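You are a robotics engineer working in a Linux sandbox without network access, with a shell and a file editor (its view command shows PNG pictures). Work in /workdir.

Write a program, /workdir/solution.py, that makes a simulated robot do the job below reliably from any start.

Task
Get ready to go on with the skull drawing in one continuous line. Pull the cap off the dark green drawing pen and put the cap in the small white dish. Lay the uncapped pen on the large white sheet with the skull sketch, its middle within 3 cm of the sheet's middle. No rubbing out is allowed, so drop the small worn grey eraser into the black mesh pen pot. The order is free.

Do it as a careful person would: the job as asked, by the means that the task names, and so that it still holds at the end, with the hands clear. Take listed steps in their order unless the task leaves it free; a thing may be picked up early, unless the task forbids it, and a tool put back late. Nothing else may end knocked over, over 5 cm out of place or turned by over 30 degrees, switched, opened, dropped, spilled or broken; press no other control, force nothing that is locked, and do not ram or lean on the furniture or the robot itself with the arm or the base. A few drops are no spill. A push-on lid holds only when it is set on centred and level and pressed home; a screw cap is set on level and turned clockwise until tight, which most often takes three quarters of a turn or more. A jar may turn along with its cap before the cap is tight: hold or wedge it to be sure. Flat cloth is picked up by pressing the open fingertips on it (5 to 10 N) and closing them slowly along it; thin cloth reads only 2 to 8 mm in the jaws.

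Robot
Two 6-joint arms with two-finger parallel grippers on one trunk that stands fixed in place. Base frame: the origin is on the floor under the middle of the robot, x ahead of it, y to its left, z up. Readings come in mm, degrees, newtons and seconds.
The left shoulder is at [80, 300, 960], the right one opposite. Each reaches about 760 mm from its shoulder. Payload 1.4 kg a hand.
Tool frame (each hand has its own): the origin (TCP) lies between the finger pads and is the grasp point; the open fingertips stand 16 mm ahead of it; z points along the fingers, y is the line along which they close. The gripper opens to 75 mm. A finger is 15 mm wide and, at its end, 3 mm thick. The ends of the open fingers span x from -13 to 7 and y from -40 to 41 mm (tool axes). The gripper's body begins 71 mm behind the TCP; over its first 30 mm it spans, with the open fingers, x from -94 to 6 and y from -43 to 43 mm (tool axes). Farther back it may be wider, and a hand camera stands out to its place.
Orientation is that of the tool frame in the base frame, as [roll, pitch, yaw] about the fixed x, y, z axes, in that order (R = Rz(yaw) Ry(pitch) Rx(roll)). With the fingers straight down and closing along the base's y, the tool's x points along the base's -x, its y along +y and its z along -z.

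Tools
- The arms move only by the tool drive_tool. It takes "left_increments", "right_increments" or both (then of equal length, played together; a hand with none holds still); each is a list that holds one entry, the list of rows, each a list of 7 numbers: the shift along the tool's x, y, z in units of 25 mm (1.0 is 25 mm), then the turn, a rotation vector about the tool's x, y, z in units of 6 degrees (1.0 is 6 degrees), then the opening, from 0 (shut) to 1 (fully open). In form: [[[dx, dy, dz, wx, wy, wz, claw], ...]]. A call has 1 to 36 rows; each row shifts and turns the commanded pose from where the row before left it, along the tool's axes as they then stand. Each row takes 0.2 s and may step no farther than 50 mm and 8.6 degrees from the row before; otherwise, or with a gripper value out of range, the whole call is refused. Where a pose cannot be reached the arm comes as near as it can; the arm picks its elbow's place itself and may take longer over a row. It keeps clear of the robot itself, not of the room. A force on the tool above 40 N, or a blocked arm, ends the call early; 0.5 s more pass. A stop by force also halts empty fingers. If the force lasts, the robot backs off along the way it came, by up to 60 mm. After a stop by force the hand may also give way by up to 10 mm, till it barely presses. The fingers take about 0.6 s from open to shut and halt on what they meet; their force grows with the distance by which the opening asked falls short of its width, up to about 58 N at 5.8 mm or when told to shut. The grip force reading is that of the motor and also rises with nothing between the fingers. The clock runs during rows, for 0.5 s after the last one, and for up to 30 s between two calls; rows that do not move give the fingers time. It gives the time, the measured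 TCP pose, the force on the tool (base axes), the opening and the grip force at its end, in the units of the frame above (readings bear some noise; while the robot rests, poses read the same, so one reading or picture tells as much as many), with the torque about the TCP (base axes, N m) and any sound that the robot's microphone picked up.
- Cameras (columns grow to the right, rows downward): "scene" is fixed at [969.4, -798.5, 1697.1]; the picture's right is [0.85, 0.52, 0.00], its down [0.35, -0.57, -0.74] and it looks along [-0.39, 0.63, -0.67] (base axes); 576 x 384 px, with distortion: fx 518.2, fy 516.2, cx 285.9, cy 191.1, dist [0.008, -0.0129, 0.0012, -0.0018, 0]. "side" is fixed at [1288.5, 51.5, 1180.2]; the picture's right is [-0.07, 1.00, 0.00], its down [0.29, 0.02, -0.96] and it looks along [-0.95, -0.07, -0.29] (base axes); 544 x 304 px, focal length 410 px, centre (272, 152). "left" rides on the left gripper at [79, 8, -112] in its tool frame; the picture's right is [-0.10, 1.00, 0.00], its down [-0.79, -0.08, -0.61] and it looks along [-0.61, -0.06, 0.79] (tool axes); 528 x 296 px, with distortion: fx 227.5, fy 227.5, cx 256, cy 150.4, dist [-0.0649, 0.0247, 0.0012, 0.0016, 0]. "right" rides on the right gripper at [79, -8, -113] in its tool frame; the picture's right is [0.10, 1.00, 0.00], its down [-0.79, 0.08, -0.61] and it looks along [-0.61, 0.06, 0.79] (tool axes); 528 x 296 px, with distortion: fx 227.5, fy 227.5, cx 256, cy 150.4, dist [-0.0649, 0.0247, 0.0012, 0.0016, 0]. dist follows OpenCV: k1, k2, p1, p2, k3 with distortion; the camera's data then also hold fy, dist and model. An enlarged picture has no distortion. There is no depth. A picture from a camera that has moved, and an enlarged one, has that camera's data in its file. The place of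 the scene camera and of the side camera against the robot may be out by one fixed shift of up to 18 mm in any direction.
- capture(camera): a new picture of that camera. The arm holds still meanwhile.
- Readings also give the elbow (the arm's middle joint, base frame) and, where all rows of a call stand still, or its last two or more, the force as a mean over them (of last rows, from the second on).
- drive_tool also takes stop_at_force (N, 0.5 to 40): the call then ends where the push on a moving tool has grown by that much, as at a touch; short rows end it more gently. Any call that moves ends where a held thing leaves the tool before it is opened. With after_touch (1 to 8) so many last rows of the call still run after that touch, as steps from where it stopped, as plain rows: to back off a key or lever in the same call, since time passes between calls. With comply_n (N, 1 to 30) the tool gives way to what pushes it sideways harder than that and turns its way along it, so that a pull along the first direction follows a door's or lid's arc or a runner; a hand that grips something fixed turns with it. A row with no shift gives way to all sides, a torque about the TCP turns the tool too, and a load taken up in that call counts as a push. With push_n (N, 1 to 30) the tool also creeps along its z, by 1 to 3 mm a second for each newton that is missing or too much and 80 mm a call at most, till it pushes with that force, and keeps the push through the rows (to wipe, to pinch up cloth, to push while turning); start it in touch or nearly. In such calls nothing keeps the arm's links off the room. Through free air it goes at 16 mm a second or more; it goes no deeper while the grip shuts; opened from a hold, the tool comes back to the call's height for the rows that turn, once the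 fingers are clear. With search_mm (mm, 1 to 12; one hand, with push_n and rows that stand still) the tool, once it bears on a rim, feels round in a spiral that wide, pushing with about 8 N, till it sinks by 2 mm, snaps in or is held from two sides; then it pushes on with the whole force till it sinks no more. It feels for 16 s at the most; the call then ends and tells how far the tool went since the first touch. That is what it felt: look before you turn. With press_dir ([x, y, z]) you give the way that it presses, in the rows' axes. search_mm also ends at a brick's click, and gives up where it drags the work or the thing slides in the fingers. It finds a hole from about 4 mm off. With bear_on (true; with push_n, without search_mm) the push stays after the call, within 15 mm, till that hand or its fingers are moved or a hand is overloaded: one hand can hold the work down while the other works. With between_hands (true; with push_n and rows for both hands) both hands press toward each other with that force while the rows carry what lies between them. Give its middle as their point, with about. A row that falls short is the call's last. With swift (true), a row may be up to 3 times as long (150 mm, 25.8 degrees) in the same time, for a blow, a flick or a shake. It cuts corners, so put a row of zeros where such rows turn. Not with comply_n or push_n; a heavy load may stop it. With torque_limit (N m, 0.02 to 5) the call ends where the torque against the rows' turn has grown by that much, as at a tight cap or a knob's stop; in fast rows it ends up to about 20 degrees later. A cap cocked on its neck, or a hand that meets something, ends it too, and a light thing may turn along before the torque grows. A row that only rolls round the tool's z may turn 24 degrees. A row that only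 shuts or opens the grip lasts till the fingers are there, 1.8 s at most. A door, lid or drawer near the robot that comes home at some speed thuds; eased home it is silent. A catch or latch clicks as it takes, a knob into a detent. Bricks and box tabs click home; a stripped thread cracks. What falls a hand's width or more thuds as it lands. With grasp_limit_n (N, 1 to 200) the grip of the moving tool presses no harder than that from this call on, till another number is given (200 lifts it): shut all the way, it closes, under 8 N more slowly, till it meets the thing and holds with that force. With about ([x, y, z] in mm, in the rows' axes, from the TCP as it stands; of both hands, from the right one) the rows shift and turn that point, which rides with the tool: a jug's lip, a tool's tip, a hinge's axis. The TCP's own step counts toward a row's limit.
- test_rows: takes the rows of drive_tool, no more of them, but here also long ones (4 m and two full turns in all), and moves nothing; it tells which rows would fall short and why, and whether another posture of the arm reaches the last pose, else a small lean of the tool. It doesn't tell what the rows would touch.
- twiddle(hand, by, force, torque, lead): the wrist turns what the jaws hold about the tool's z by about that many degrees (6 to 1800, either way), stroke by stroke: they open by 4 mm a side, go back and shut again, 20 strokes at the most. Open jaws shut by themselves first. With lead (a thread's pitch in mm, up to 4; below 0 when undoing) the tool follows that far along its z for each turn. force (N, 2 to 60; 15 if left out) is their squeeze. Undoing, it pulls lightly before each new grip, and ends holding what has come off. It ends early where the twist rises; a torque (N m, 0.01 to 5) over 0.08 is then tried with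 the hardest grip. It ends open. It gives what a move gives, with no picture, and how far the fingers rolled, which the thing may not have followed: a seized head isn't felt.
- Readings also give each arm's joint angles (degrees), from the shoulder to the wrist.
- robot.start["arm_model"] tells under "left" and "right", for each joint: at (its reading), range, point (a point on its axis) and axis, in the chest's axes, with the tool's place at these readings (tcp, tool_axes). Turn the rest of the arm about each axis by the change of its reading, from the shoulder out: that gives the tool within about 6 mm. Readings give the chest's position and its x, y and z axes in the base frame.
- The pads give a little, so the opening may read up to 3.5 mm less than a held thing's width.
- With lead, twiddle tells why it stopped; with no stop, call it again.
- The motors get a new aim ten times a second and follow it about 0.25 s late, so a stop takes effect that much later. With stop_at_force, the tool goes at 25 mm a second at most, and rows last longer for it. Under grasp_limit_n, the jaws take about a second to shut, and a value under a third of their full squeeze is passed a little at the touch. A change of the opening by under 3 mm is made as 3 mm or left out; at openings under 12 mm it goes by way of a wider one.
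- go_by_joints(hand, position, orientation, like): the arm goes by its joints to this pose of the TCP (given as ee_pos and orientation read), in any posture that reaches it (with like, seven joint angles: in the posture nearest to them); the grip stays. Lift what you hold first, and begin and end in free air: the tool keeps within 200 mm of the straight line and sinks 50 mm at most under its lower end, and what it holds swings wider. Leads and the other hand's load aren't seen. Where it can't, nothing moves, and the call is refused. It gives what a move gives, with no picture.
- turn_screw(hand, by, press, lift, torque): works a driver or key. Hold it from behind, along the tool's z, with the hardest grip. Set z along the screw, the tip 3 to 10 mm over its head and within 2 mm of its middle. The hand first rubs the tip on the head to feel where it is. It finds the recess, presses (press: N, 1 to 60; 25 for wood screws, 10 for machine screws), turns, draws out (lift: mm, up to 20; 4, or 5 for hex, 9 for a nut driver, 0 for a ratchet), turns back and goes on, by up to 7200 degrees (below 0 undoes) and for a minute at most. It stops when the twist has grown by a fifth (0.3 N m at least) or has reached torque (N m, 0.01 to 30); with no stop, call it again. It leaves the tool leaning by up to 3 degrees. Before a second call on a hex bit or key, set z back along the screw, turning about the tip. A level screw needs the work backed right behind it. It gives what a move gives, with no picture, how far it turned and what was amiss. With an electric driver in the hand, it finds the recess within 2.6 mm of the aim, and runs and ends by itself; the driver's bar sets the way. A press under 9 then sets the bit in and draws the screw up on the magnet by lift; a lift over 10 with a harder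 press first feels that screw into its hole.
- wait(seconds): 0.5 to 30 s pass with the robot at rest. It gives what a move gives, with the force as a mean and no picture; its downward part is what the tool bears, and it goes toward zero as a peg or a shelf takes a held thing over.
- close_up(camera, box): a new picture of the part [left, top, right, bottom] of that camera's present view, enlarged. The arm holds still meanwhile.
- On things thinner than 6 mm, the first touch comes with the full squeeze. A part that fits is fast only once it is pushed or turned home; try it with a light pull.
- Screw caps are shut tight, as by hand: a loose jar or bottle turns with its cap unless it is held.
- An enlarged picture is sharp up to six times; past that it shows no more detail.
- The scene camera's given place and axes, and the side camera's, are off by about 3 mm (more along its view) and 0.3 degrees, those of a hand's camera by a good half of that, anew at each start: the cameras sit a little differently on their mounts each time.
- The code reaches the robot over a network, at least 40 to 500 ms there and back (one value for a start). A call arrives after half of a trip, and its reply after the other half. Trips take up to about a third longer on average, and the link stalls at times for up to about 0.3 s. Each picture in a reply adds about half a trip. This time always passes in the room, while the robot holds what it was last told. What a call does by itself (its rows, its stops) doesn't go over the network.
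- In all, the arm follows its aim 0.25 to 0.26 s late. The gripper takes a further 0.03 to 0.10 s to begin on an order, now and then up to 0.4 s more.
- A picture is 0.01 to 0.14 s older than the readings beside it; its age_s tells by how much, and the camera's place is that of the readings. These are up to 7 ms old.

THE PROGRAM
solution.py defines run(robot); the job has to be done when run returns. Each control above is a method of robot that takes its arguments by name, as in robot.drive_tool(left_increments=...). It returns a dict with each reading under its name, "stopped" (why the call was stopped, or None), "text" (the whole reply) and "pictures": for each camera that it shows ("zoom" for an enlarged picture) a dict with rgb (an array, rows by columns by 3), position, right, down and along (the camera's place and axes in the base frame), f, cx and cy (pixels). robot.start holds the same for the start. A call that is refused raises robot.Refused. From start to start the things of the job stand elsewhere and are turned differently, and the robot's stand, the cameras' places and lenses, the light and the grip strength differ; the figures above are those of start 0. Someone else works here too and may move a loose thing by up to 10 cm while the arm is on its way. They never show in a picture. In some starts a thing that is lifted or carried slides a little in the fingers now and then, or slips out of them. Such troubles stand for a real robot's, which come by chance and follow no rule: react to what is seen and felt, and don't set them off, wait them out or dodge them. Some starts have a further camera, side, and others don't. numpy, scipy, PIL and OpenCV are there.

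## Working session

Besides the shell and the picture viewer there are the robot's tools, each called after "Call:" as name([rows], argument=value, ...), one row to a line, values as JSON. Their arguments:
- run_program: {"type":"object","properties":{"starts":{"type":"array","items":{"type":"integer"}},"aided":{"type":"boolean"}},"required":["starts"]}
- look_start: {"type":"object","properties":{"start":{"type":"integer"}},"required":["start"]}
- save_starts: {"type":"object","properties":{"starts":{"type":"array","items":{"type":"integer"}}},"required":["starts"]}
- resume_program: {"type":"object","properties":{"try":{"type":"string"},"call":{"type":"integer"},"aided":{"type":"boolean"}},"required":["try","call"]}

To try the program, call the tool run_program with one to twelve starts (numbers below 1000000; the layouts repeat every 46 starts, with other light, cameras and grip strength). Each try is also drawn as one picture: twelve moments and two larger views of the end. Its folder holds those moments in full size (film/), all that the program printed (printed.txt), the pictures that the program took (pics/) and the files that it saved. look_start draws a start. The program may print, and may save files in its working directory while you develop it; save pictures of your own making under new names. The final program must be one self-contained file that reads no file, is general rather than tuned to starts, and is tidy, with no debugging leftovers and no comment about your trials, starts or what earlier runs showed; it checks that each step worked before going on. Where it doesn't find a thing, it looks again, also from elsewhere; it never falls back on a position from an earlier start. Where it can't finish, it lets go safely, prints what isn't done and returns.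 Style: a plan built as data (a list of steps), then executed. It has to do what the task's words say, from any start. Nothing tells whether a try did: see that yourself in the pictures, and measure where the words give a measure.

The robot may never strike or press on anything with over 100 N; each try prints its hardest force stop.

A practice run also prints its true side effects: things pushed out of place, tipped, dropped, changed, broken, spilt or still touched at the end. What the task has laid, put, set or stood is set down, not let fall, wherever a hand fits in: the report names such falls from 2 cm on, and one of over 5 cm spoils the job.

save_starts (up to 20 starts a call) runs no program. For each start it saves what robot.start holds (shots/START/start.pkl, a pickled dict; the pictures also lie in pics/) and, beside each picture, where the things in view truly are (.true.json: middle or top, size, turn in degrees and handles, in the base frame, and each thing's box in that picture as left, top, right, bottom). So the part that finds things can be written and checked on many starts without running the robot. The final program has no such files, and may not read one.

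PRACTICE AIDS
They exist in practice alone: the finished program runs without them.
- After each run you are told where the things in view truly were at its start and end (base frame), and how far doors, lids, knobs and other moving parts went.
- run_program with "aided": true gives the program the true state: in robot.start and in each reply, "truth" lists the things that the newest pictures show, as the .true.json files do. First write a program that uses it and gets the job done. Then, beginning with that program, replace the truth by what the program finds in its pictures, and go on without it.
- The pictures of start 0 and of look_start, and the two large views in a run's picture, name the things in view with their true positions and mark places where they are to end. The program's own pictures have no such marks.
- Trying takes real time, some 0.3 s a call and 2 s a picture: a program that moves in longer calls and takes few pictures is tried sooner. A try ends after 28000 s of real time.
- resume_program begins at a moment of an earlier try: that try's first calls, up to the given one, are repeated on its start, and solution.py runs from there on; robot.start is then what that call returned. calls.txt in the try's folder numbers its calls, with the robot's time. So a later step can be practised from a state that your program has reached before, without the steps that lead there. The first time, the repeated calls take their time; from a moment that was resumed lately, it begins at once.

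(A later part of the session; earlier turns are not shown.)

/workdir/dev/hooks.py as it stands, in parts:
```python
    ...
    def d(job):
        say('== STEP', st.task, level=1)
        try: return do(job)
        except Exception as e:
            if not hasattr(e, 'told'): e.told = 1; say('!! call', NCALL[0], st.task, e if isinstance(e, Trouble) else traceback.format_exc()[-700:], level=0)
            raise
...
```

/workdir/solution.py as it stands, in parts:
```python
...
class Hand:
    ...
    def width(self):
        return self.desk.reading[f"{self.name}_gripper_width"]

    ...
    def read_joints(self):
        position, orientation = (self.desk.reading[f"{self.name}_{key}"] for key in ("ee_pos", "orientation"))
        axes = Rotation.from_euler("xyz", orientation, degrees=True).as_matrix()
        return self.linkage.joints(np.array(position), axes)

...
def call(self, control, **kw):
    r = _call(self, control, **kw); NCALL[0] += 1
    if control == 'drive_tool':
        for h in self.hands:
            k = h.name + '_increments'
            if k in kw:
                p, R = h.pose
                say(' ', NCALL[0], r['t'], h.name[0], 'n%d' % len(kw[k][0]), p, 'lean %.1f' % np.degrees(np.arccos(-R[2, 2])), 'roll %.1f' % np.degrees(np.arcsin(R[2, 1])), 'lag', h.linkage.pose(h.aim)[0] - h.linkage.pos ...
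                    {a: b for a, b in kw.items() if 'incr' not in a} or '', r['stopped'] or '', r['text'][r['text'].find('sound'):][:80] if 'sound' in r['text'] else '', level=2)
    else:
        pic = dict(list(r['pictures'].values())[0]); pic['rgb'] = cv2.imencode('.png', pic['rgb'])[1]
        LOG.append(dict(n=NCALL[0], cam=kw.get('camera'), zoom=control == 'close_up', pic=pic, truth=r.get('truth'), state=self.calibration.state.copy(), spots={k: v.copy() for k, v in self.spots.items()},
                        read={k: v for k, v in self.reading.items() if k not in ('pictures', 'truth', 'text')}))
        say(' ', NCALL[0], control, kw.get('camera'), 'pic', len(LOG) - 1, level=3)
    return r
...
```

```bash
cd /workdir; cat src/b_vision.py
```

```text
# ---------------------------------------------------------------------------- pictures

def colour_maps(warmth, redness, green):
    """How well each pixel suits each kind of thing, from 0 to 1.

    Warmth (red over blue) and redness (red over green) are logarithms, and 0 for white. They are set
    against the wood nearby, since a sheen can take half of its colour away.
    """
    wood = np.float32((warmth > 0.3) & (redness > 0.16) & (green > 3.3))

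    def widely(image):
        small = cv2.resize(image, None, fx=1 / 8, fy=1 / 8, interpolation=cv2.INTER_AREA)
        return cv2.resize(cv2.GaussianBlur(small, (0, 0), 3), image.shape[::-1])

    def on_wood(channel, usual):
        usual = np.median(channel[wood > 0]) if wood.mean() > 0.02 else usual
        return (widely(channel * wood) + 0.05 * usual) / (widely(wood) + 0.05)

    plain = 1 - warmth / on_wood(warmth, 0.7)
    grey = ramp(1 - redness / on_wood(redness, 0.31), 0.33, 0.6)
    light = green - on_wood(green, np.median(green) - 0.9)
    greenness = 0.43 * warmth - redness
    inky = np.maximum(ramp(light, 0.45, 0.05), ramp(greenness, 0.06, 0.12))
    maps = {
        "wood": (plain < 0.38) & (plain > -0.7) & (light > -1.1),
        "pale": grey * ramp(light, -1.0, -0.5),
        "bright": grey * ramp(light, -0.05, 0.3),
        "dark": ramp(plain, 0.25, 0.6) * ramp(light, 0.6, 0.25),
        "green": np.maximum(ramp(plain, 0.3, 0.65) * inky, ramp(light, -0.95, -1.3)),
        "greenness": greenness * ramp(plain, 0.25, 0.55) * ramp(light, 0.7, 0.4),
    }
    return {name: np.float32(value) for name, value in maps.items()}


class View:
    """One picture, freed of distortion, with its camera. An enlarged one needs to be told the camera's white."""

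    def __init__(self, picture, white=None):
        self.position = np.array(picture["position"], float)
        axes = np.array([picture["right"], picture["down"], picture["along"]], float).T
        self.axes = Rotation.from_matrix(axes).as_matrix()
        self.focal = np.array([picture["f"], picture.get("fy") or picture["f"]])
        self.centre = np.array([picture["cx"], picture["cy"]]) - 0.5
        rgb = np.asarray(picture["rgb"], np.float32)
        self.size = rgb.shape[1::-1]
        self.clear = np.ones(rgb.shape[:2], np.float32)
        if picture.get("dist") is not None:
            lens = np.diag([*self.focal, 1.0])
            lens[:2, 2] = self.centre
            maps = cv2.initUndistortRectifyMap(lens, np.array(picture["dist"], float), None, lens,
                                               self.size, cv2.CV_32FC1)
            rgb = np.clip(cv2.remap(rgb, *maps, cv2.INTER_CUBIC, borderMode=cv2.BORDER_REPLICATE), 0, 255)
            self.clear = cv2.remap(self.clear, *maps, cv2.INTER_NEAREST)
        self.tone = np.log(rgb @ np.float32([0.5, 1, 1]) + 10)
        red, green, blue = np.moveaxis(np.log(cv2.GaussianBlur(rgb, (0, 0), 0.7) + 4), -1, 0)
        hues = np.dstack([red - blue, red - green])
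        self.white = np.percentile(hues[green > np.percentile(green, 15)], 8, axis=0) if white is None else white
        self.maps = colour_maps(*np.moveaxis(np.float32(hues - self.white), -1, 0), green)

    def moved(self, position, axes):
        view = copy.copy(self)
        view.position, view.axes = position, axes
        return view

    def pixels(self, points):
        local = (points - self.position) @ self.axes
        depth = local[..., 2]
        return self.centre + self.focal * local[..., :2] / np.maximum(depth, 1.0)[..., None], depth

    def rays(self, pixels):
        flat = (pixels - self.centre) / self.focal
        return np.concatenate([flat, np.ones_like(flat[..., :1])], -1)

    def hit(self, rays, height=DESK):
        rays = rays @ self.axes.T
        return self.position + rays * (height - self.position[2]) / np.minimum(rays[..., 2:], -1e-3)

    def footprint(self, points):
        """How many mm of the desk one pixel covers at these points, the long way."""
        away = points - self.position
        return (away @ self.axes[:, 2]) / self.focal[0] * length(away) / np.maximum(-away[..., 2], 1.0)

    def hide(self, parts, margin):
        """Mark what lies behind these convex point sets as not seen."""
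        for part in parts:
            pixels, depth = self.pixels(part)
            if np.sum(depth > 20) > 2:
                hull = cv2.convexHull(np.int32(np.clip(pixels[depth > 20], -5000, 5000)))
                width = 2 * margin * self.focal[0] / np.median(depth[depth > 20])
                cv2.fillConvexPoly(self.clear, hull, 0)
                cv2.polylines(self.clear, [hull], True, 0, max(1, round(width)))

    def without(self, parts, margin):
        view = copy.copy(self)
        view.clear = self.clear.copy()
        view.hide(parts, margin)
        return view

    def sample(self, image, points):
        return cv2.remap(image, np.float32(self.pixels(points)[0]), None, cv2.INTER_LINEAR)

    def mean(self, colour, points):
        """Mean of a colour map at those of the points that are in sight."""
        values, clear = (self.sample(image, points[None]) for image in (self.maps[colour], self.clear))
        return np.sum(values * clear) / max(clear.sum(), 1)

    def from_above(self, images, low, high, step, height=DESK, coarsest=9.0):
        """The images laid out on a level plane (rows along y), and where they are seen."""
        x, y = np.meshgrid(np.arange(low[0], high[0], step), np.arange(low[1], high[1], step))
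        points = np.dstack([x, y, np.full_like(x, height)])
        pixels, depth = self.pixels(points)
        pixels = np.float32(pixels)
        seen = cv2.remap(self.clear, pixels, None, cv2.INTER_NEAREST)
        seen *= (depth > 20) & (self.footprint(points) < coarsest)
        return [cv2.remap(image, pixels, None, cv2.INTER_LINEAR) for image in images], seen

    def grain(self, low, high):
        """The wood's grain seen from above at 1 mm a pixel, and where there is any."""
        bare = cv2.erode(self.maps["wood"], np.ones((5, 5)))
        (tone, bare), seen = self.from_above([self.tone, bare], low, high, 1.0, coarsest=5.0)
        mask = np.float32(bare > 0.9) * seen

        def smooth(image, sigma):
            return cv2.GaussianBlur(image * mask, (0, 0), sigma) / (cv2.GaussianBlur(mask, (0, 0), sigma) + 1e-3)

        tone = tone - smooth(tone, 5.0)
        detail = smooth(tone, 1.2)
        return np.clip(detail / np.sqrt(smooth(detail * detail, 10.0) + 2e-5), -2, 2) * mask, mask


# ---------------------------------------------------------------------------- finding things

NUDGE = 140.0             # how far from its last spot a thing is still taken for the same


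@dataclass
class Sighting:
    spot: np.ndarray      # x, y, yaw
    match: float          # colour inside the outline less colour round it; 1 at best
    seen: float           # share of the outline that is in sight
    view: View


def fit_outline(view, name, spot):
    """Move the thing's outline from spot to where it suits the picture best."""
    shape = SHAPES[name]
    points, splits = shape.points, np.cumsum([len(part) for part in shape.parts])[:-1]
    pixels, depth = view.pixels(placed(points, spot))
    low, high = pixels.min(0), pixels.max(0)
    if depth.min() < 25 or np.any(high < 0) or np.any(low > view.size):
        return Sighting(spot, 0.0, 0.0, view)
    per_mm = view.focal[0] / depth.mean()
    border = (2 * shape.margin + 12) * per_mm
    zoom = min(230 / (np.max(high - low) + 2 * border), 1.6 / per_mm)
    low = low - border
    size = np.int32((high + border - low) * zoom) + 1
    crop = np.c_[zoom * np.eye(2), -zoom * low]
    clear = cv2.warpAffine(view.clear, crop, size).ravel() > 0.5
    colour = cv2.warpAffine(view.maps[shape.colour], crop, size).ravel()
    band = max(2, round(2 * shape.margin * per_mm * zoom))

    def rate(at):
        corners = np.int32((view.pixels(placed(points, at))[0] - low) * zoom * 16)
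        hulls = [cv2.convexHull(part) for part in np.split(corners, splits)]
        label = np.zeros(size[::-1], np.uint8)
        cv2.polylines(label, hulls, True, 1, band, cv2.LINE_8, 4)
        for hull in hulls:
            cv2.fillConvexPoly(label, hull, 2, cv2.LINE_8, 4)
        around, inside = label.ravel() == 1, label.ravel() == 2
        seen = [np.sum(zone & clear) / max(zone.sum(), 1) for zone in (inside, around)]
        if min(seen) < 0.2:
            return Sighting(at, 0.0, 0.0, view)
        return Sighting(at, colour[inside & clear].mean() - colour[around & clear].mean(), np.mean(seen), view)

    best = rate(np.array(spot, float))
    if not best.seen:
        return best
    radius = length(points[:, :2]).max()
    for step in shape.margin * np.array([1.2, 0.6, 0.3, 0.15, 0.07]):
        ahead = direction(best.spot[2])
        moves = [ahead, np.cross(UP, ahead)]
        if shape.lying or name == "sheet":
            moves.append(np.degrees(UP / radius))
        for _ in range(5):
            before = best
            for move, sign in itertools.product(moves, (1, -1)):
                best = max(best, rate(best.spot + sign * step * move), key=lambda s: s.match)
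            if best is before:
                break
    return best


def round_seeds(view, colour, radius, height, count=3):
    """Places where a disc of this colour stands out from what is round it."""
    step = min(4.0, radius / 6)
    (image,), seen = view.from_above([view.maps[colour]], *REGION, step, DESK + height)
    ticks = np.arange(-1.7 * radius // step, 1.7 * radius // step + 2) * step
    apart = np.hypot(*np.meshgrid(ticks, ticks)) / radius
    core, band = apart < 0.9, (apart > 1.2) & (apart < 1.7)
    score = cv2.filter2D((image - 0.5) * seen, -1, np.float32(core / core.sum() - band / band.sum()))
    seeds = []
    for _ in range(count):
        _, value, _, at = cv2.minMaxLoc(score)
        if value > 0.25:
            seeds.append(np.r_[REGION[0] + step * np.array(at), 0.0])
        cv2.circle(score, at, round(1.5 * radius / step), 0, -1)
    return seeds


def rod_seeds(view, name):
    """Ways to lay the pen or its cap over each green streak."""
    sigma = np.clip(view.focal[0] / (view.position[2] - DESK), 0.6, 2.0)
    greenness = cv2.GaussianBlur(view.maps["greenness"] * view.clear, (0, 0), sigma)
    (image,), seen = view.from_above([greenness], *REGION, 1.5, DESK + 6)
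    mask = cv2.morphologyEx(np.uint8(image * seen > 0.055), cv2.MORPH_CLOSE, np.ones((5, 5)))
    count, labels, stats, _ = cv2.connectedComponentsWithStats(mask)
    ends = SHAPES[name].points[:, 0].min(), SHAPES[name].points[:, 0].max()
    seeds = []
    for label in sorted(range(1, count), key=lambda k: -stats[k, cv2.CC_STAT_AREA])[:5]:
        points = REGION[0] + 1.5 * np.argwhere(labels == label)[:, ::-1]
        if len(points) < 50:
            continue
        middle = points.mean(0)
        axes = np.linalg.svd(points - middle, full_matrices=False)[2]
        along, across = axes @ (points - middle).T
        if across.std() > 8 or not 0.3 < np.ptp(along) / (ends[1] - ends[0]) < 2.2:
            continue
        for sign in (1,) if name == "cap" else (1, -1):
            yaw = np.degrees(np.arctan2(*(sign * axes[0])[::-1]))
            shifts = [(sign * along).min() - ends[0], (sign * along).max() - ends[1]]
            for shift in shifts if np.ptp(shifts) > 25 else [np.mean(shifts)]:
                seeds.append(np.r_[middle + shift * sign * axes[0], yaw])
    return seeds


def sheet_seeds(view):
    """Ways to lay the sheet into the corners of the largest white patch."""
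    (image,), seen = view.from_above([view.maps["bright"]], *REGION, 4.0)
    mask = cv2.morphologyEx(np.uint8(image * seen > 0.5), cv2.MORPH_OPEN, np.ones((7, 7)))
    outlines = cv2.findContours(mask, cv2.RETR_EXTERNAL, cv2.CHAIN_APPROX_SIMPLE)[0]
    if not outlines:
        return []
    outline = cv2.approxPolyDP(max(outlines, key=cv2.contourArea), 3, True)
    corners = np.c_[REGION[0] + 4.0 * outline[:, 0], np.zeros(len(outline))]
    seeds = []
    for start, end in zip(corners, np.roll(corners, -1, 0)):
        if length(end - start) < 150:
            continue
        along = (end - start) / length(end - start)
        inward = np.cross(UP, along) * np.sign(np.cross(along, corners.mean(0) - start)[2])
        yaw = np.degrees(np.arctan2(along[1], along[0]))
        for (side, depth), extra in ((SHEET_SIZE, 0), (SHEET_SIZE[::-1], 90)):
            for middle in (start + along * side / 2, end - along * side / 2):
                seed = middle + inward * depth / 2 + (yaw + extra) * UP
                if all(length(seed[:2] - other[:2]) > 25 for other in seeds):
                    seeds.append(seed)
    return seeds


def seeds_for(view, name):
    if SHAPES[name].lying:
        return rod_seeds(view, name)
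    if name == "sheet":
        return sheet_seeds(view)
    return round_seeds(view, *{"eraser": ("bright", 12, 7), "dish": ("bright", 43, 24), "pot": ("dark", 39, 4)}[name])


def convincing(name, sighting, expected):
    """Whether a sighting is the thing; less will do at the very spot where it is expected."""
    view, spot, shape = sighting.view, sighting.spot, SHAPES[name]
    if sighting.seen < 0.4 or sighting.match < shape.match[0 if expected else 1]:
        return False
    if name == "cap" and rod_length(sighting) > 85:
        return False
    if shape.lying:
        (first, _), (last, _), _ = shape.wall
        back = combinations(np.linspace(max(first, -30), last, 12), (-2, 0, 2), [shape.middle + 3]).T
        return view.mean("greenness", placed(back, spot)) > 0.045
    if name == "eraser":
        return (view.mean("bright", placed(ring(5) + 8 * UP, spot)) > 0.6
                and (expected or view.mean("wood", placed(ring(30), spot)) > 0.45))
    return True


def eraser_yaw(sighting, yaws):
    """Which of the yaws suits the edge of the eraser's top face best."""
    view, middle = sighting.view, sighting.spot[:2]
    (tone, bright), _ = view.from_above([view.tone, view.maps["bright"]], middle - 24, middle + 24, 0.5, DESK + 8.5)
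    face = np.float32(bright * ramp(np.abs(tone - np.median(tone[40:56, 40:56])), 0.2, 0.04))

    def rate(yaw):
        corners = np.int32(np.round(2 * ERASER_FACE @ turn(UP, yaw)[:2, :2].T)) + 36
        pattern = cv2.fillConvexPoly(np.zeros((73, 73), np.float32), corners, 1)
        return cv2.matchTemplate(face, pattern, cv2.TM_CCOEFF_NORMED).max()

    return max(yaws, key=rate)


def find_in(view, name, last=None, within=None):
    """The best sighting of a thing in one picture, or None; with within, only one so close to its last spot."""
    def near(spot, reach=within or NUDGE):
        return (last is not None and length(spot[:2] - last[:2]) < reach
                and not (within and name.endswith("pen") and abs(wrap(spot[2] - last[2])) > 90))

    def good(sighting):
        return (convincing(name, sighting, near(sighting.spot, 15))
                and (near(sighting.spot) or not within and sighting.seen > SHAPES[name].seen))

    sightings = [] if last is None else [fit_outline(view, name, last)]
    if not (sightings and sightings[0].match > 0.75 and good(sightings[0])):
        sightings += [fit_outline(view, name, seed) for seed in seeds_for(view, name) if near(seed) or not within]
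    best = max(filter(good, sightings), key=lambda s: s.match + 0.3 * s.seen, default=None)
    if best and name == "eraser":
        best.spot[2] = eraser_yaw(best, last[2] + np.arange(-24, 25, 3) if within else np.arange(0, 360, 4))
    return best


def shows_place(view, name, spot):
    """Whether the view would show the thing well if it were at spot."""
    away = view.position - [*spot[:2], DESK]
    return away[2] > 0.4 * length(away) and fit_outline(view, name, spot).seen > 0.7


def shows_gone(view, name, spot):
    """Whether the view shows the place well, and nothing there that is like the thing."""
    nearest = fit_outline(view, name, spot)
    return shows_place(view, name, spot) and (nearest.match < 0.3 or length(nearest.spot[:2] - spot[:2]) > 25)


def rod_length(sighting):
    """How many mm the dark green runs on, unbroken, along a pen's axis."""
    view, reach = sighting.view, 130
    strip = combinations(range(-reach, reach + 1), (-2, -1, 0, 1, 2), [6.3]).T
    green = view.sample(view.maps["green"], placed(strip, sighting.spot).reshape(-1, 5, 3)).max(1) > 0.5
    gaps = np.flatnonzero(np.convolve(green, np.ones(5), "same") == 0)
    return gaps[gaps >= reach].min(initial=2 * reach) - gaps[gaps <= reach].max(initial=0) - 5


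def shows_eraser(pot):
    """Whether a patch of the pot's floor is much lighter than the rest of it."""
    view, patches = pot.view, placed(disc(28)[:, None] + disc(6) + 8 * UP, pot.spot)
    light, clear = (view.sample(image, patches).mean(1) for image in (np.exp(view.tone), view.clear))
    light = light[clear > 0.9]
    return light.size > 0 and light.max() > 1.6 * np.median(light)


def shows_cap(dish):
    """Whether something dark green shows through the dish's rim."""
    opening = placed(disc(38) + 28 * UP, dish.spot)
    return dish.view.mean("green", opening) > 0.07 and dish.view.mean("greenness", opening) > 0.005
```

```bash
cd /workdir; cat src/a_geometry.py; cat dev/ed.py
```

```text
"""Uncap the drawing pen, lay it on the sketch, put its cap in the dish, drop the eraser in the pot.

The scene camera finds the things and maps the grain of the desk. Each picture from a hand is
matched to that map, which tells where the hand truly is. Grasps and routes are chosen with a
model of the arms. PLAN, at the end of the file, lists the steps and the check that goes with each.

Lengths are in mm, angles in degrees, places in the robot's base frame.
"""

import collections
import contextlib
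import copy
import itertools
from dataclasses import dataclass
from typing import Callable

import cv2
import numpy as np
from scipy.spatial import cKDTree
from scipy.spatial.transform import Rotation

DESK = 750.0
REGION = np.array([[110.0, -560.0], [960.0, 620.0]])
UP = np.array([0.0, 0.0, 1.0])


class Trouble(Exception):
    """Something did not go as planned, and the step has to be taken up afresh."""


# ---------------------------------------------------------------------------- geometry

def ramp(value, zero, one):
    return np.clip((value - zero) / (one - zero), 0.0, 1.0)


def wrap(angle):
    return (np.asarray(angle) + 180.0) % 360.0 - 180.0


def length(vector):
    return np.linalg.norm(vector, axis=-1)


def direction(yaw):
    angle = np.radians(yaw)
    return np.stack([np.cos(angle), np.sin(angle), np.zeros_like(angle)], -1)


def turn(axis, angle):
    """Matrices that turn by the given angle or angles about one unit axis."""
    cross = np.cross(np.eye(3), axis)
    angle = np.radians(angle)[..., None, None]
    return np.eye(3) + np.sin(angle) * cross + (1 - np.cos(angle)) * (cross @ cross)


def turned(matrix, vector):
    return np.einsum("...ij,...j->...i", matrix, vector)


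def inverse(matrix):
    return np.swapaxes(matrix, -1, -2)


def angle_about(axis, start, end):
    sine = np.cross(start, end) @ axis
    cosine = np.sum(start * end, -1) - (start @ axis) * (end @ axis)
    return np.degrees(np.arctan2(sine, cosine))


def rotation_vector(matrix):
    return np.degrees(Rotation.from_matrix(matrix).as_rotvec())


def tool_axes(heading, lean):
    """Fingers tipped from straight down toward the heading; the jaws close level, across it."""
    return turn(UP, heading) @ turn([0.0, 1.0, 0.0], 180.0 - np.asarray(lean))


def combinations(*choices):
    return np.array(list(itertools.product(*choices)), float).T


def ring(radius, count=16):
    return radius * direction(np.arange(count) * 360.0 / count)


def disc(radius):
    return np.vstack([ring(r, round(4 * r)) for r in np.arange(1.0, radius, 1.5)])


def block(low, high, spacing=20.0):
    """Points on the faces of a box."""
    ticks = [np.linspace(a, b, int(abs(b - a) / spacing) + 2) for a, b in zip(low, high)]
    points = combinations(*ticks).T
    return points[np.any((points == low) | (points == high), axis=1)]


def sausage(start, end, radius):
    """Points round a link."""
    ball = combinations(*[(-1, 0, 1)] * 3).T
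    ball = ball[length(ball) > 1.2]
    ball = radius * ball / length(ball)[:, None]
    return np.vstack([ball + at for at in np.linspace(start, end, int(length(end - start) / 50) + 2)])


def placed(points, spot, height=DESK):
    """Points of a thing's own frame, with the thing at spot = (x, y, yaw)."""
    return points @ turn(UP, spot[2]).T + [spot[0], spot[1], height]


# ---------------------------------------------------------------------------- the things

@dataclass
class Shape:
    parts: list           # convex point sets that make up the outline, standing on z = 0
    colour: str           # the View's map in which it stands out
    middle: float         # height of its middle
    margin: float         # width of the band round it that must be of another colour
    wall: tuple = None    # a segment and its thickness, swept round the thing's axis
    lying: bool = False   # its axis is its own x, which runs from the nib to the cap
    seen: float = 0.6     # how much of it must be in sight where it is not expected
    match: tuple = (0.5, 0.5)     # how well a sighting must match where it is expected, and elsewhere

    @property
    def points(self):
        return np.vstack(self.parts)

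    def gap(self, points, spot):
        """Distance from each point to the thing's surface."""
        x, y, z = np.moveaxis((points - [spot[0], spot[1], DESK]) @ turn(UP, spot[2]), -1, 0)
        a, b = (x, np.hypot(y, z - self.middle)) if self.lying else (np.hypot(x, y), z)
        (a0, b0), (a1, b1), thickness = self.wall
        da, db = a1 - a0, b1 - b0
        share = np.clip(((a - a0) * da + (b - b0) * db) / (da * da + db * db), 0, 1)
        return np.hypot(a - a0 - share * da, b - b0 - share * db) - thickness


def upright(*profile):
    return np.vstack([ring(radius) + height * UP for height, radius in profile])


def lying(*profile):
    return np.vstack([ring(radius, 10)[:, [2, 0, 1]] + [x, 0, 6.3] for x, radius in profile])


def rim(radius, height):
    inner, outer = ring(radius - 2.5), ring(radius + 1.5)
    return [np.array([edge[i - k] + z * UP for edge in (inner, outer) for k in (0, 1)
                      for z in (height - 4, height)]) for i in range(len(inner))]


POT_RADIUS, POT_HEIGHT = 38.5, 98.0
SHEET_SIZE = np.array([416.0, 297.0])
ERASER_FACE = np.array([[-8.3, 8.9], [10.3, 8.9], [14.2, 5.0], [13.8, 0.0], [3.0, -10.5], [-8.3, -10.5]])
NIB = lying((-65, 0.8), (-58, 2.3), (-45, 4.3), (-32, 5.0))
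BARREL = lying((-31, 5.8), (37, 5.8))
SHAPES = {
    "capped pen": Shape([NIB, BARREL, lying((37, 6.6), (80.5, 6.4))],
                        "green", 6.3, 5, ((-62, 0), (75, 0), 6.5), True),
    "pen": Shape([NIB, BARREL, lying((37, 5.0), (64.5, 5.0))], "green", 6.0, 5, ((-62, 0), (60, 0), 6), True),
    "cap": Shape([lying((-22, 6.6), (22, 6.4))], "green", 6.5, 5, ((-16, 0), (16, 0), 7), True),
    "eraser": Shape([upright((6, 12.0), (8.5, 12.0))], "bright", 4.3, 7,
                    ((0, 4), (10, 4), 5), match=(0.5, 0.65), seen=0.85),
    "dish": Shape([upright((0, 24), (12, 36), (26, 44.5), (29, 44.5))], "pale", 15, 13,
                  ((23, 2), (43, 27), 2.5), match=(0.6, 0.6), seen=0.85),
    "pot": Shape([upright((0, 39.5), (6, 39.5))] + rim(POT_RADIUS, POT_HEIGHT), "dark", 49, 7,
                 ((POT_RADIUS + 2, 0), (POT_RADIUS + 2, POT_HEIGHT - 4), 4), match=(0.45, 0.55), seen=0.85),
    "sheet": Shape([block([*-SHEET_SIZE / 2, 1], [*SHEET_SIZE / 2, 2], 500)], "pale", 1, 22,
                   match=(0.75, 0.75), seen=0.4),
}


def sub(f,a,b):
    s=open(f).read(); assert s.count(a)==1,(f,a,s.count(a)); open(f,'w').write(s.replace(a,b))
def between(f,a,b,new):
    s=open(f).read(); i=s.index(a); j=s.index(b,i) if b else len(s); open(f,'w').write(s[:i]+new+s[j:])
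A,B,C,D,E_=['/workdir/src/'+n for n in ('a_geometry.py','b_vision.py','c_arms.py','d_hands.py','e_job.py')]
H='/workdir/dev/hooks.py'
```

```bash
cd /workdir; cat src/c_arms.py
```

```text
# ---------------------------------------------------------------------------- a model of the arms

FULL_OPENING = 75.0
NIP = np.array([0.0, 0.0, 11.0])
TIPS = np.array([[-6.5, 0.0, 16.0], [6.5, 0.0, 16.0]])
FINGER = {"depth": (-71, -55, -34, -16, 0, 16), "back": (-94, -94, -58, -40, -23, -6.5),
          "thickness": (29, 29, 19, 12, 7, 3)}
BODY = [block((-94, -43, -101), (6.5, 43, -71)), block((-94, -30, -200), (-15, 30, -101))]
CAMERA = block((69, -18, -123), (90, 18, -101))
CROSSBAR = np.array([[-150.0, -435.0, 795.0], [165.0, 435.0, 880.0]])


def fingers(opening):
    """Both fingers, cut into convex slices, in the tool's frame."""
    cuts = []
    for depth in np.linspace(-71, 16, 11):
        back, thickness = (np.interp(depth, FINGER["depth"], FINGER[key]) for key in ("back", "thickness"))
        cuts.append(combinations(np.linspace(back, 6.5, 5), (opening / 2, opening / 2 + thickness), [depth]).T)
    return [np.vstack(pair) * [1, side, 1] for pair in zip(cuts, cuts[1:]) for side in (1, -1)]


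def carried(points, position, axes):
    """Points of the tool's frame, with the tool at one or many poses."""
    return position[..., None, :] + points @ inverse(axes)


def holding_pose(way, floor):
    """The tool's pose at a thing, with the fingertips at the height floor.

    A way is the thing's spot (x, y, yaw) and a grip: the hand's heading against the thing's yaw,
    its lean, and the place along the thing where the jaws close. Many ways stand in columns.
    """
    x, y, yaw, facing, lean, along = way
    axes = tool_axes(yaw + facing, lean)
    position = np.stack([x, y, 0 * x], -1) + np.asarray(along)[..., None] * direction(yaw) - axes @ NIP
    position[..., 2] = floor - (axes[..., 2, :] @ TIPS.T).min(-1)
    return position, axes


class Linkage:
    """One arm's six joints: a swing, three parallel hinges, a tilt and a roll."""

    def __init__(self, model, chest):
        used = np.flatnonzero(length(np.array(model["axis"])) > 0.5)
        self.rest, self.limits, axes = (np.array(model[key], float)[used] for key in ("at", "range", "axis"))
        self.axes = axes / length(axes)[:, None]
        self.points = np.array(model["point"])[used] + chest
        self.tcp = np.array(model["tcp"]) + chest
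        self.tool = Rotation.from_matrix(np.array(model["tool_axes"]).T).as_matrix()
        self.wrist = self.points[4] + self.axes[4] * ((self.points[5] - self.points[4]) @ self.axes[4])
        self.upper, self.fore = np.diff(self.points[1:4], axis=0)
        self.bend = angle_about(self.axes[1], self.upper, self.fore)
        self.limits[2, 0] = self.rest[2] - self.bend + 18.0

    def chain(self, joints):
        """Where each joint and the tool are, and the tool's axes."""
        matrix, places = np.eye(3), [self.points[0]]
        links = np.diff([*self.points, self.tcp], axis=0)
        for axis, link, angle in zip(self.axes, links, np.moveaxis(joints - self.rest, -1, 0)):
            matrix = matrix @ turn(axis, angle)
            places.append(places[-1] + matrix @ link)
        return places, matrix @ self.tool

    def pose(self, joints):
        places, axes = self.chain(joints)
        return places[-1], axes

    def joints(self, position, axes):
        """The angles for one or many poses; the elbow comes out straight where the arm is too short."""
        swing_axis, hinge, _, _, tilt_axis, roll_axis = self.axes
        base, shoulder, _, knuckle = self.points[:4]
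        whole = axes @ self.tool.T
        wrist = position + whole @ (self.wrist - self.tcp)
        swing = angle_about(swing_axis, self.wrist - base, wrist - base)
        back = turn(swing_axis, -swing)
        whole, wrist = back @ whole, turned(back, wrist - base) + base
        pointing = whole @ roll_axis
        tilt = np.degrees(np.arcsin(np.clip(pointing @ hinge, -1, 1)) - np.arcsin(roll_axis @ hinge))
        tilt = tilt * np.sign(np.cross(tilt_axis, roll_axis) @ hinge)
        pitch = angle_about(hinge, turn(tilt_axis, tilt) @ roll_axis, pointing)
        left_over = inverse(turn(hinge, pitch) @ turn(tilt_axis, tilt)) @ whole
        roll = angle_about(roll_axis, tilt_axis, left_over @ tilt_axis)
        reach = wrist + turn(hinge, pitch) @ (knuckle - self.wrist) - shoulder
        upper, fore = length(self.upper), length(self.fore)
        cosine = np.clip((length(reach) ** 2 - upper ** 2 - fore ** 2) / (2 * upper * fore), -1, 1)
        bend = np.degrees(np.arccos(cosine)) - self.bend
        lift = angle_about(hinge, self.upper + turn(hinge, bend) @ self.fore, reach)
        return self.rest + np.stack([swing, lift, bend, pitch - lift - bend, tilt, roll], -1)

    def within_limits(self, position, axes):
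        return np.clip(self.joints(position, axes), self.limits[:, 0] + 4, self.limits[:, 1] - 4)

    def strain(self, joints):
        """A cost that grows as joints near their ends, and is infinite at them."""
        room = np.minimum(joints - self.limits[:, 0], self.limits[:, 1] - joints)
        return np.where(room.min(-1) > 6, np.sum(ramp(room, 36, 6) ** 2, -1) * 4, np.inf)

    def between(self, start, end, stride):
        """Postures from start (left out) to end, one for each row of a call."""
        position, axes = self.pose(np.linspace(start, end, 21))
        pace = max(length(np.diff(position, axis=0)).max() / stride,
                   length(rotation_vector(inverse(axes[:-1]) @ axes[1:])).max() / 6.5)
        return np.linspace(start, end, int(20 * pace) + 2)[1:]


# ---------------------------------------------------------------------------- where the hands truly are

class Calibration:
    """A Kalman filter for the scene camera's shift (3 numbers) and each arm's joint errors (6).

    The map of the grain stays as the scene camera drew it; to_map and from_map allow for the shift.
    """

    def __init__(self, eye):
        self.eye = np.array(eye, float)
        self.state = np.zeros(15)
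        self.spread = np.diag([9.0] * 3 + [1.8] * 12) ** 2
        self.postures = {}
        self.grain = self.bare = None

    def draw_map(self, views):
        total = weight = 1e-6
        for view in views:
            grain, mask = view.moved(self.eye, view.axes).grain(*REGION)
            share = np.float32(view.focal[0] / 500) ** 3
            total, weight = total + share * grain, weight + share * mask
        self.grain, self.bare = total / weight, weight > 0.01

    def scale(self, state):
        return 1 + state[2] / (self.eye[2] - DESK)

    def from_map(self, xy, state):
        return self.eye[:2] + state[:2] + (xy - self.eye[:2]) * self.scale(state)

    def to_map(self, xy, state):
        return self.eye[:2] + (xy - self.eye[:2] - state[:2]) / self.scale(state)

    @staticmethod
    def corrected(view, hand, joints, state):
        """A hand's view, moved from where the joint readings put it to where the state puts it."""
        (read, read_axes), (true, true_axes) = map(hand.linkage.pose, (joints, joints + state[hand.slot]))
        change = true_axes @ read_axes.T
        return view.moved(true + change @ (view.position - read), change @ view.axes)

    def matches(self, view, state, half, search):
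        """Rays to patches of grain in a view, and where the map has the same patches."""
        view = view.moved(np.r_[self.to_map(view.position[:2], state),
                                DESK + (view.position[2] - DESK) / self.scale(state)], view.axes)
        ahead = view.position[:2] + 200 * view.axes[:2, 2]
        low, high = np.clip(np.round([ahead - 320, ahead + 320]), *REGION)
        grain, mask = view.grain(low, high)
        wide = half + search
        known = np.pad(self.grain, wide)
        points, found = [], []
        for y, x in itertools.product(*(range(half, size - half, half) for size in grain.shape)):
            patch = np.s_[y - half:y + half, x - half:x + half]
            left, top = np.int32(low - REGION[0]) + (x, y)
            if mask[patch].mean() < 0.8 or not self.bare[top, left]:
                continue
            score = cv2.matchTemplate(known[top:top + 2 * wide, left:left + 2 * wide], grain[patch], cv2.TM_CCORR)
            _, best, _, (i, j) = cv2.minMaxLoc(score)
            if 0 < i < 2 * search and 0 < j < 2 * search:
                before, after = score[[j, j - 1], [i - 1, i]], score[[j, j + 1], [i + 1, i]]
                points.append(np.r_[low + (x, y), DESK])
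                fraction = (after - before) / (4 * best - 2 * (before + after) + 1e-6)
                found.append(low + (x + i, y + j) - search + fraction)
        points = np.reshape(points, (-1, 3))
        return view.rays(view.pixels(points)[0]), np.reshape(found, (-1, 2)), np.maximum(view.footprint(points) / 2, 1)

    def update(self, view, hand, joints):
        """Learn from a hand's picture taken at these joint readings; False where its grain isn't known."""
        spread = self.spread.copy()
        travel = np.abs(joints - self.postures.get(hand.name, joints)).max()
        spread[hand.slot, hand.slot] += np.eye(6) * np.interp(travel, (0, 40), (0.1, 0.4)) ** 2
        prior, state = np.linalg.inv(spread), self.state
        chance = np.random.default_rng(0)
        for half, search, tolerance in ((20, 45, 4.0), (20, 15, 3.0), (14, 6, 2.0)):
            rays, found, blur = self.matches(self.corrected(view, hand, joints, state), state, half, search)
            if len(rays) < 8:
                return False

            def misses(at):
                seen = self.corrected(view, hand, joints, at).hit(rays)[:, :2]
                return (seen - self.from_map(found, at)) / blur[:, None]

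            def solve(chosen, noise):
                rows = slopes[chosen].reshape(-1, 15) / noise
                weight = prior + rows.T @ rows
                pull = prior @ (self.state - state) - rows.T @ miss[chosen].ravel() / noise
                return np.linalg.solve(weight, pull), weight

            def merit(step):
                change = state + step - self.state
                return np.sum(length(miss + slopes @ step) < tolerance) - 0.1 * change @ prior @ change

            miss = misses(state)
            slopes = np.stack([(misses(state + 0.01 * unit) - miss) / 0.01 for unit in np.eye(15)], -1)
            step = max((solve(chance.choice(len(rays), 3, replace=False), 1.0)[0] for _ in range(300)), key=merit)
            for _ in range(2):
                agree = length(miss + slopes @ step) < tolerance
                step, weight = solve(agree, max(1.0, 0.2 * np.sqrt(agree.sum())))
            state = state + step
        if agree.sum() < max(12, 0.4 * len(rays)):
            return False
        self.state, self.spread, self.postures[hand.name] = state, np.linalg.inv(weight), joints
        return True
```

```bash
cd /workdir; python3 - <<'E'
import glob,re,collections
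rows=[]
for f in sorted(glob.glob('runs/0*/trace.txt')):
    if int(f[5:8])<18: continue
    cur=None
    for l in open(f):
        if l.startswith('take '): cur=l.strip()
        m=re.search(r" w ([\d.]+) ([\d.]+) \{'grasp_limit_n': (\d+)",l)
        if m and cur: rows.append((cur,float(m[1]),int(m[3]),f))
g=collections.defaultdict(list)
for c,w,n,f in rows: g[c].append((w,f[5:-10]))
for c,v in g.items():
    ws=sorted(w for w,_ in v)
    print(c,len(ws),collections.Counter(round(w*2)/2 for w in ws))
for w,f in g['take right capped pen']:
    if w<14: print('R',w,f,end='; ')
for w,f in g['take left capped pen']:
    if w>12: print('L',w,f,end='; ')
E
```

```text
take right eraser 65 Counter({19.5: 17, 20.0: 12, 19.0: 9, 0.0: 8, 20.5: 8, 22.5: 4, 6.0: 2, 22.0: 2, 0.5: 1, 2.5: 1, 5.5: 1})
take right capped pen 59 Counter({14.0: 29, 14.5: 11, 13.5: 8, 15.0: 4, 12.0: 3, 10.0: 1, 10.5: 1, 13.0: 1, 15.5: 1})
take left capped pen 54 Counter({10.5: 30, 11.0: 20, 10.0: 3, 15.5: 1})
take left eraser 7 Counter({19.5: 2, 22.0: 2, 20.0: 1, 21.5: 1, 22.5: 1})
take left pen 10 Counter({10.5: 10})
take left cap 4 Counter({14.5: 4})
R 13.2 021_start101; R 13.8 021_start59; R 13.9 024_start64; R 13.8 024_start93; R 11.9 024_start94; R 13.7 024_start95; R 13.7 024_start97; R 13.9 024_start99; R 13.7 025_start110; R 12.2 025_start111; R 12.1 025_start141; R 13.7 025_start143; R 13.4 025_start195; R 13.7 025_start246; R 13.9 027_start143; R 13.7 027_start246; R 13.8 028_start140; R 13.8 028_start144; R 13.8 030_start22; R 13.8 030_start23; R 10.3 030_start25; R 10.1 030_start25; R 13.7 030_start26; L 15.3 030_start25; 
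```

```bash
cd /workdir; for r in 024_start94 025_start111 025_start141; do grep -E "^(take|fetch|set_aside|==)|grasp_limit" runs/$r/trace.txt | sed -n '/STEP pull/,/check pull/p' | cut -c1-150; done
python3 - <<'E'
for s in (22,25,26,29):
    L=[l.split() for l in open(f'/workdir/runs/029_start{s}/calls.txt')]
    t=0;out=[]
    for l in L:
        tt=float(l[1]); k=l[3]
        out.append((f"{l[0]}:" if int(l[0])%10==0 else '')+({'drive_tool':'%.1f'%(tt-t),'capture':'C','close_up':'Z'}.get(k,k)))
        t=tt
    print(s,' '.join(out))
E
```

```text
== STEP pull the cap off the pen
take right capped pen
  56 56.3 r n1 [385.4  -0.9 767.6] lean 43.0 roll 0.1 lag [ -5.6  -2.8 -13. ] F [-2.6, -2.4, 4.0] w 11.9 50.4 {'grasp_limit_n': 50}  
set_aside right left
take left capped pen
  74 77.9 l n1 [429.2  83.8 766. ] lean 37.4 roll -0.2 lag [ -1.4   1.9 -10.2] F [0.7, 0.4, 4.9] w 10.5 50.1 {'grasp_limit_n': 50}  
== check pull the cap off the pen True
== STEP pull the cap off the pen
take right capped pen
  69 87.7 r n1 [387.4   2.9 766.2] lean 44.3 roll -0.0 lag [ -3.   -2.4 -10.6] F [-2.9, -2.1, 6.0] w 12.2 50.9 {'grasp_limit_n': 50}  
set_aside right left
take left capped pen
  86 110.0 l n1 [362.6 190.8 767.7] lean 38.0 roll -0.1 lag [ -4.4  -0.5 -11. ] F [-1.9, 1.2, 7.7] w 10.6 51.2 {'grasp_limit_n': 50}  
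== check pull the cap off the pen True
== STEP pull the cap off the pen
take right capped pen
  56 59.0 r n1 [321.4   0.1 766.9] lean 43.2 roll 0.0 lag [ -4.8  -4.4 -10.6] F [-0.9, -2.5, 6.2] w 12.1 46.9 {'grasp_limit_n': 50}  
set_aside right left
take left capped pen
  74 81.5 l n1 [368.3 123.9 768. ] lean 37.8 roll 0.0 lag [ -3.8   2.2 -11.4] F [-0.1, 1.0, 6.7] w 10.8 42.7 {'grasp_limit_n': 50}  
== check pull the cap off the pen True
22 2.3 2.4 C Z Z Z Z Z Z 10:Z Z C Z 1.9 3.5 C C 3.0 C 20:2.3 C 1.9 1.4 1.3 2.8 1.8 5.0 C C 30:2.0 C C 1.5 1.4 C 1.5 2.1 2.1 5.0 40:C Z C Z 1.5 4.1 C C 3.1 C 50:2.4 C 2.1 1.4 1.3 1.9 1.9 2.5 C 2.5 60:1.4 1.2 1.4 5.4 C C 2.5 C 2.4 C 70:2.0 1.3 1.2 1.9 2.1 1.7 1.6 1.7 1.6 1.9 80:1.8 2.7 2.1 C 2.3 1.4 1.4 1.3 1.3 2.0 90:1.8 4.9 C Z 1.7 5.1 C C 3.2 C 100:2.6 C 2.1 1.4 1.2 2.7 1.8 5.7 C 2.7 110:1.5 1.5 C 1.5 1.8 2.0 4.4 C Z 5.6 120:C C 1.7 C C 1.5 1.4 C 1.6 1.9 130:2.0 7.0 C Z C Z C Z C Z
25 2.4 2.4 C Z Z Z Z Z Z 10:Z Z C Z 1.8 3.9 C C 2.8 C 20:2.1 C 1.8 1.3 1.0 2.5 1.6 3.7 C C 30:1.7 C C 1.5 1.3 C 1.3 2.1 1.9 5.1 40:C Z C Z C Z 1.3 4.6 C C 50:2.8 C 2.5 C 1.9 1.2 1.1 1.3 1.7 4.8 60:C 2.3 1.3 1.0 1.3 2.6 1.7 6.1 1.7 5.0 70:C C 2.2 C C 1.8 C C 1.3 1.2 80:1.2 1.0 1.3 1.7 2.1 2.3 4.9 C Z C 90:Z 1.6 3.7 C C 2.8 C 2.2 C 1.9 100:1.1 1.3 1.0 1.1 1.3 1.9 4.0 C 2.2 1.3 110:1.1 1.1 1.1 1.9 1.8 5.7 1.3 4.0 C C 120:3.0 C 2.2 C 1.9 1.0 1.3 1.1 1.0 1.3 130:1.6 1.2 C 1.9 1.1 1.2 1.1 1.2 6.1 C 140:C 2.4 C 2.2 C 1.9 1.0 1.7 1.8 1.5 150:1.7 1.4 1.5 1.5 1.6 1.5 2.5 4.9 C 1.5 160:1.2 1.1 C 1.4 1.6 1.9 4.0 C Z 3.2 170:C C 1.5 C C 1.5 1.1 1.2 C 1.3 180:1.6 2.0 6.5 C Z C Z C Z C 190:Z
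26 2.1 2.1 C Z Z Z Z Z Z 10:C C Z Z Z Z 2.3 C Z Z 20:C 2.1 C Z Z Z Z 2.3 C Z 30:1.4 2.4 C C 2.6 C 1.8 C 1.4 1.0 40:0.8 2.5 1.4 3.0 C C 1.3 C C 1.2 50:1.0 C 1.0 1.6 1.6 5.5 C Z C Z 60:1.1 4.0 C C 2.6 C 1.9 C 1.5 0.8 70:1.1 0.9 0.8 1.4 1.4 2.5 C 1.8 1.0 0.8 80:1.1 4.8 C C 2.0 C 1.8 C 1.6 0.8 90:1.6 1.7 1.2 1.2 2.0 2.4 4.5 1.1 C 1.9 100:1.0 0.8 0.9 2.2 1.4 4.9 C Z C Z 110:1.2 4.6 C C 2.5 C 1.6 C 1.5 1.0 120:0.8 1.4 1.4 1.0 C 1.9 1.0 0.9 1.0 4.6 130:C C 1.9 C 2.0 C 1.5 0.9 1.1 0.8 140:1.6 1.6 1.2 1.2 1.2 1.2 1.4 1.2 2.2 3.3 150:C 1.2 0.8 1.1 0.8 C 1.3 1.7 1.6 3.3 160:C Z 4.8 C C 1.2 C C 1.2 0.8 170:0.9 C 1.0 1.4 1.6 7.2 C Z C Z 180:C Z C Z
29 2.1 2.0 C Z Z Z Z Z Z 10:Z Z C Z 1.4 3.3 C C 2.4 C 20:1.9 C 1.5 0.7 0.8 0.8 2.5 1.5 4.5 C 30:C 1.2 C C 1.1 1.0 C 2.0 1.6 3.8 40:C Z C Z 1.4 3.4 C C 2.5 C 50:1.9 C 1.6 0.9 1.4 1.9 1.4 3.8 C Z 60:1.2 3.8 C C 2.7 C 1.9 C 1.6 0.8 70:1.0 0.8 0.8 1.4 2.1 2.1 3.7 C Z 1.2 80:3.5 C C 2.5 C 1.9 C 1.4 1.0 0.8 90:1.9 1.4 2.1 C 1.8 1.0 0.9 1.1 5.1 C 100:C 2.0 C 1.8 C 1.3 1.0 0.8 1.6 1.6 110:1.2 1.2 1.3 1.2 1.2 1.2 1.2 2.2 3.1 C 120:1.2 0.8 1.0 0.8 C 0.9 1.6 1.6 3.4 C 130:Z 3.8 C C 1.2 C C 1.0 1.0 C 140:0.9 1.6 1.6 5.4 C Z C Z C Z 150:C Z
```

View /workdir/runs/029_start26/film.png

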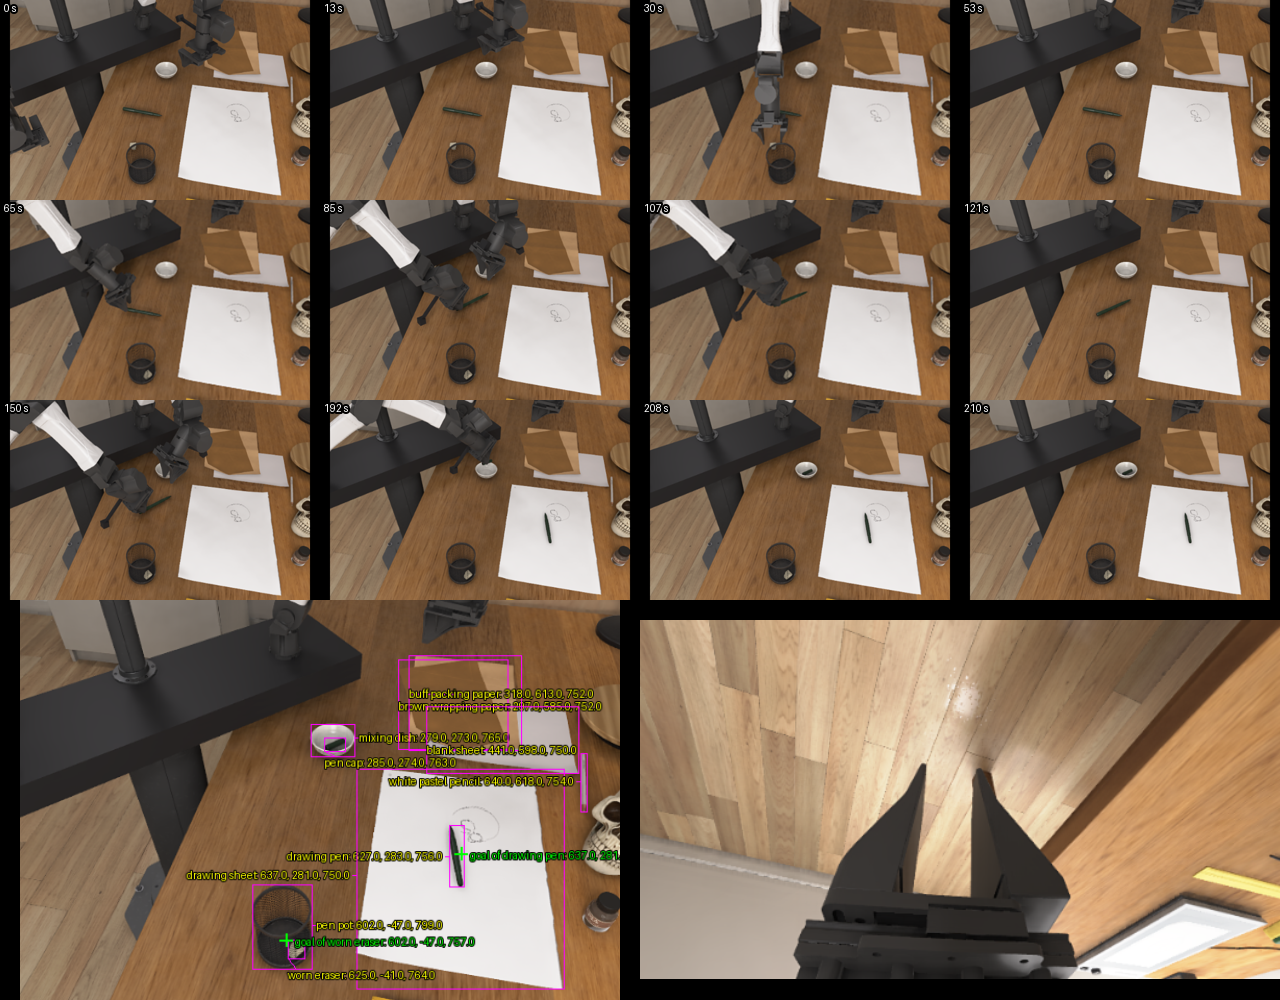

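```bash
cd /workdir; cat > dev/probe.py <<'E'
import numpy as np, cv2
def run(robot):
    s = robot.start
    print(s['t'], s['stopped'], s['text'][:200].replace('\n', ' ') if s['stopped'] else '')
    for h in ('left', 'right'):
        print(h, *[s[f'{h}_{k}'] for k in ('ee_pos', 'orientation', 'ft_force', 'gripper_width', 'gripper_force')])
    ims = []
    r = robot.capture(camera='scene'); p = r['pictures']['scene']
    for t in r.get('truth') or []:
        if t['name'] in ('drawing pen', 'pen cap'): print(t['name'], t.get('centre'), t.get('turn'))
    at = np.array(s['right_ee_pos']) + [20, 35, -10]
    l = np.array([p['right'], p['down'], p['along']]) @ (at - p['position']); u, v = p['cx'] + p['f'] * l[0] / l[2], p['cy'] + p['f'] * l[1] / l[2]
    ims.append(robot.close_up(camera='scene', box=[u - 60, v - 40, u + 60, v + 40])['pictures']['zoom']['rgb'])
    for h in ('left', 'right'): ims.append(robot.capture(camera=h)['pictures'][h]['rgb'])
    ims = [cv2.resize(np.asarray(i), (int(i.shape[1] * 296 / i.shape[0]), 296)) for i in ims]
    cv2.imwrite('probe.png', np.hstack(ims)[..., ::-1])
E
cp dev/probe.py solution.py
```

```text
(no output)
```

Call:
resume_program(try="029_start26", call=90, aided=true)

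```text
start 26: the program ran to its end; ended at 94 s after 4 calls; force stops 0; side effects: pen is still touched; pen/cap is still touched; picture: runs/031_start26/film.png
truly, at the start (base frame, mm): drawing pen middle [411.0, 83.0, 756.0], turned 133.0 degrees; mixing dish middle [279.0, 273.0, 765.0], turned -37.0 degrees; drawing sheet middle [639.0, 280.0, 750.0], its own corners [[390.0, 321.0, 750.0], [679.0, 29.0, 758.0], [890.0, 239.0, 754.0], [593.0, 536.0, 754.0]], 100% lying open; worn eraser middle [509.0, -22.0, 754.0], turned -87.0 degrees; pen pot middle [602.0, -47.0, 799.0], turned -141.0 degrees; pen cap middle [367.0, 44.0, 756.0], turned 133.0 degrees; blank sheet middle [441.0, 598.0, 750.0], its own corners [[262.0, 570.0, 750.0], [407.0, 419.0, 753.0], [620.0, 626.0, 757.0], [475.0, 777.0, 750.0]], 100% lying open; brown wrapping paper middle [297.0, 585.0, 752.0], its own corners [[133.0, 578.0, 750.0], [330.0, 459.0, 752.0], [475.0, 586.0, 753.0], [217.0, 760.0, 756.0]], 100% lying open; buff packing paper middle [318.0, 613.0, 752.0], its own corners [[117.0, 646.0, 756.0], [341.0, 428.0, 760.0], [509.0, 586.0, 761.0], [286.0, 815.0, 756.0]], 100% lying open; white pastel pencil middle [640.0, 618.0, 754.0], turned -52.0 degrees
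truly, at the end (base frame, mm): drawing pen middle [381.0, 146.0, 758.0], turned -180.0 degrees; mixing dish middle [279.0, 273.0, 765.0], turned -37.0 degrees; drawing sheet middle [639.0, 280.0, 750.0], its own corners [[390.0, 321.0, 750.0], [679.0, 29.0, 758.0], [890.0, 239.0, 754.0], [593.0, 536.0, 754.0]], 100% lying open; worn eraser middle [625.0, -41.0, 764.0], turned -144.0 degrees; pen pot middle [602.0, -47.0, 799.0], turned -141.0 degrees; pen cap middle [381.0, 87.0, 756.0], turned -180.0 degrees; graphite pencil middle [805.0, 66.0, 754.0], turned 43.0 degrees; brown wrapping paper middle [297.0, 585.0, 752.0], its own corners [[133.0, 578.0, 750.0], [330.0, 459.0, 752.0], [475.0, 586.0, 753.0], [217.0, 760.0, 756.0]], 100% lying open; blank sheet middle [441.0, 598.0, 750.0], its own corners [[262.0, 570.0, 750.0], [407.0, 419.0, 753.0], [620.0, 626.0, 757.0], [475.0, 777.0, 750.0]], 100% lying open
92.9 None 
left [383.5, 164.4, 762.3] [-178.0, 36.3, 89.8] [-0.7, 0.1, 5.5] 10.9 42.6
right [379.1, 83.2, 776.2] [-177.6, 46.1, -87.0] [-1.6, -0.5, 4.2] 14.0 44.7
drawing pen [381.0, 146.0, 758.0] None
pen cap [381.0, 87.0, 756.0] None
```

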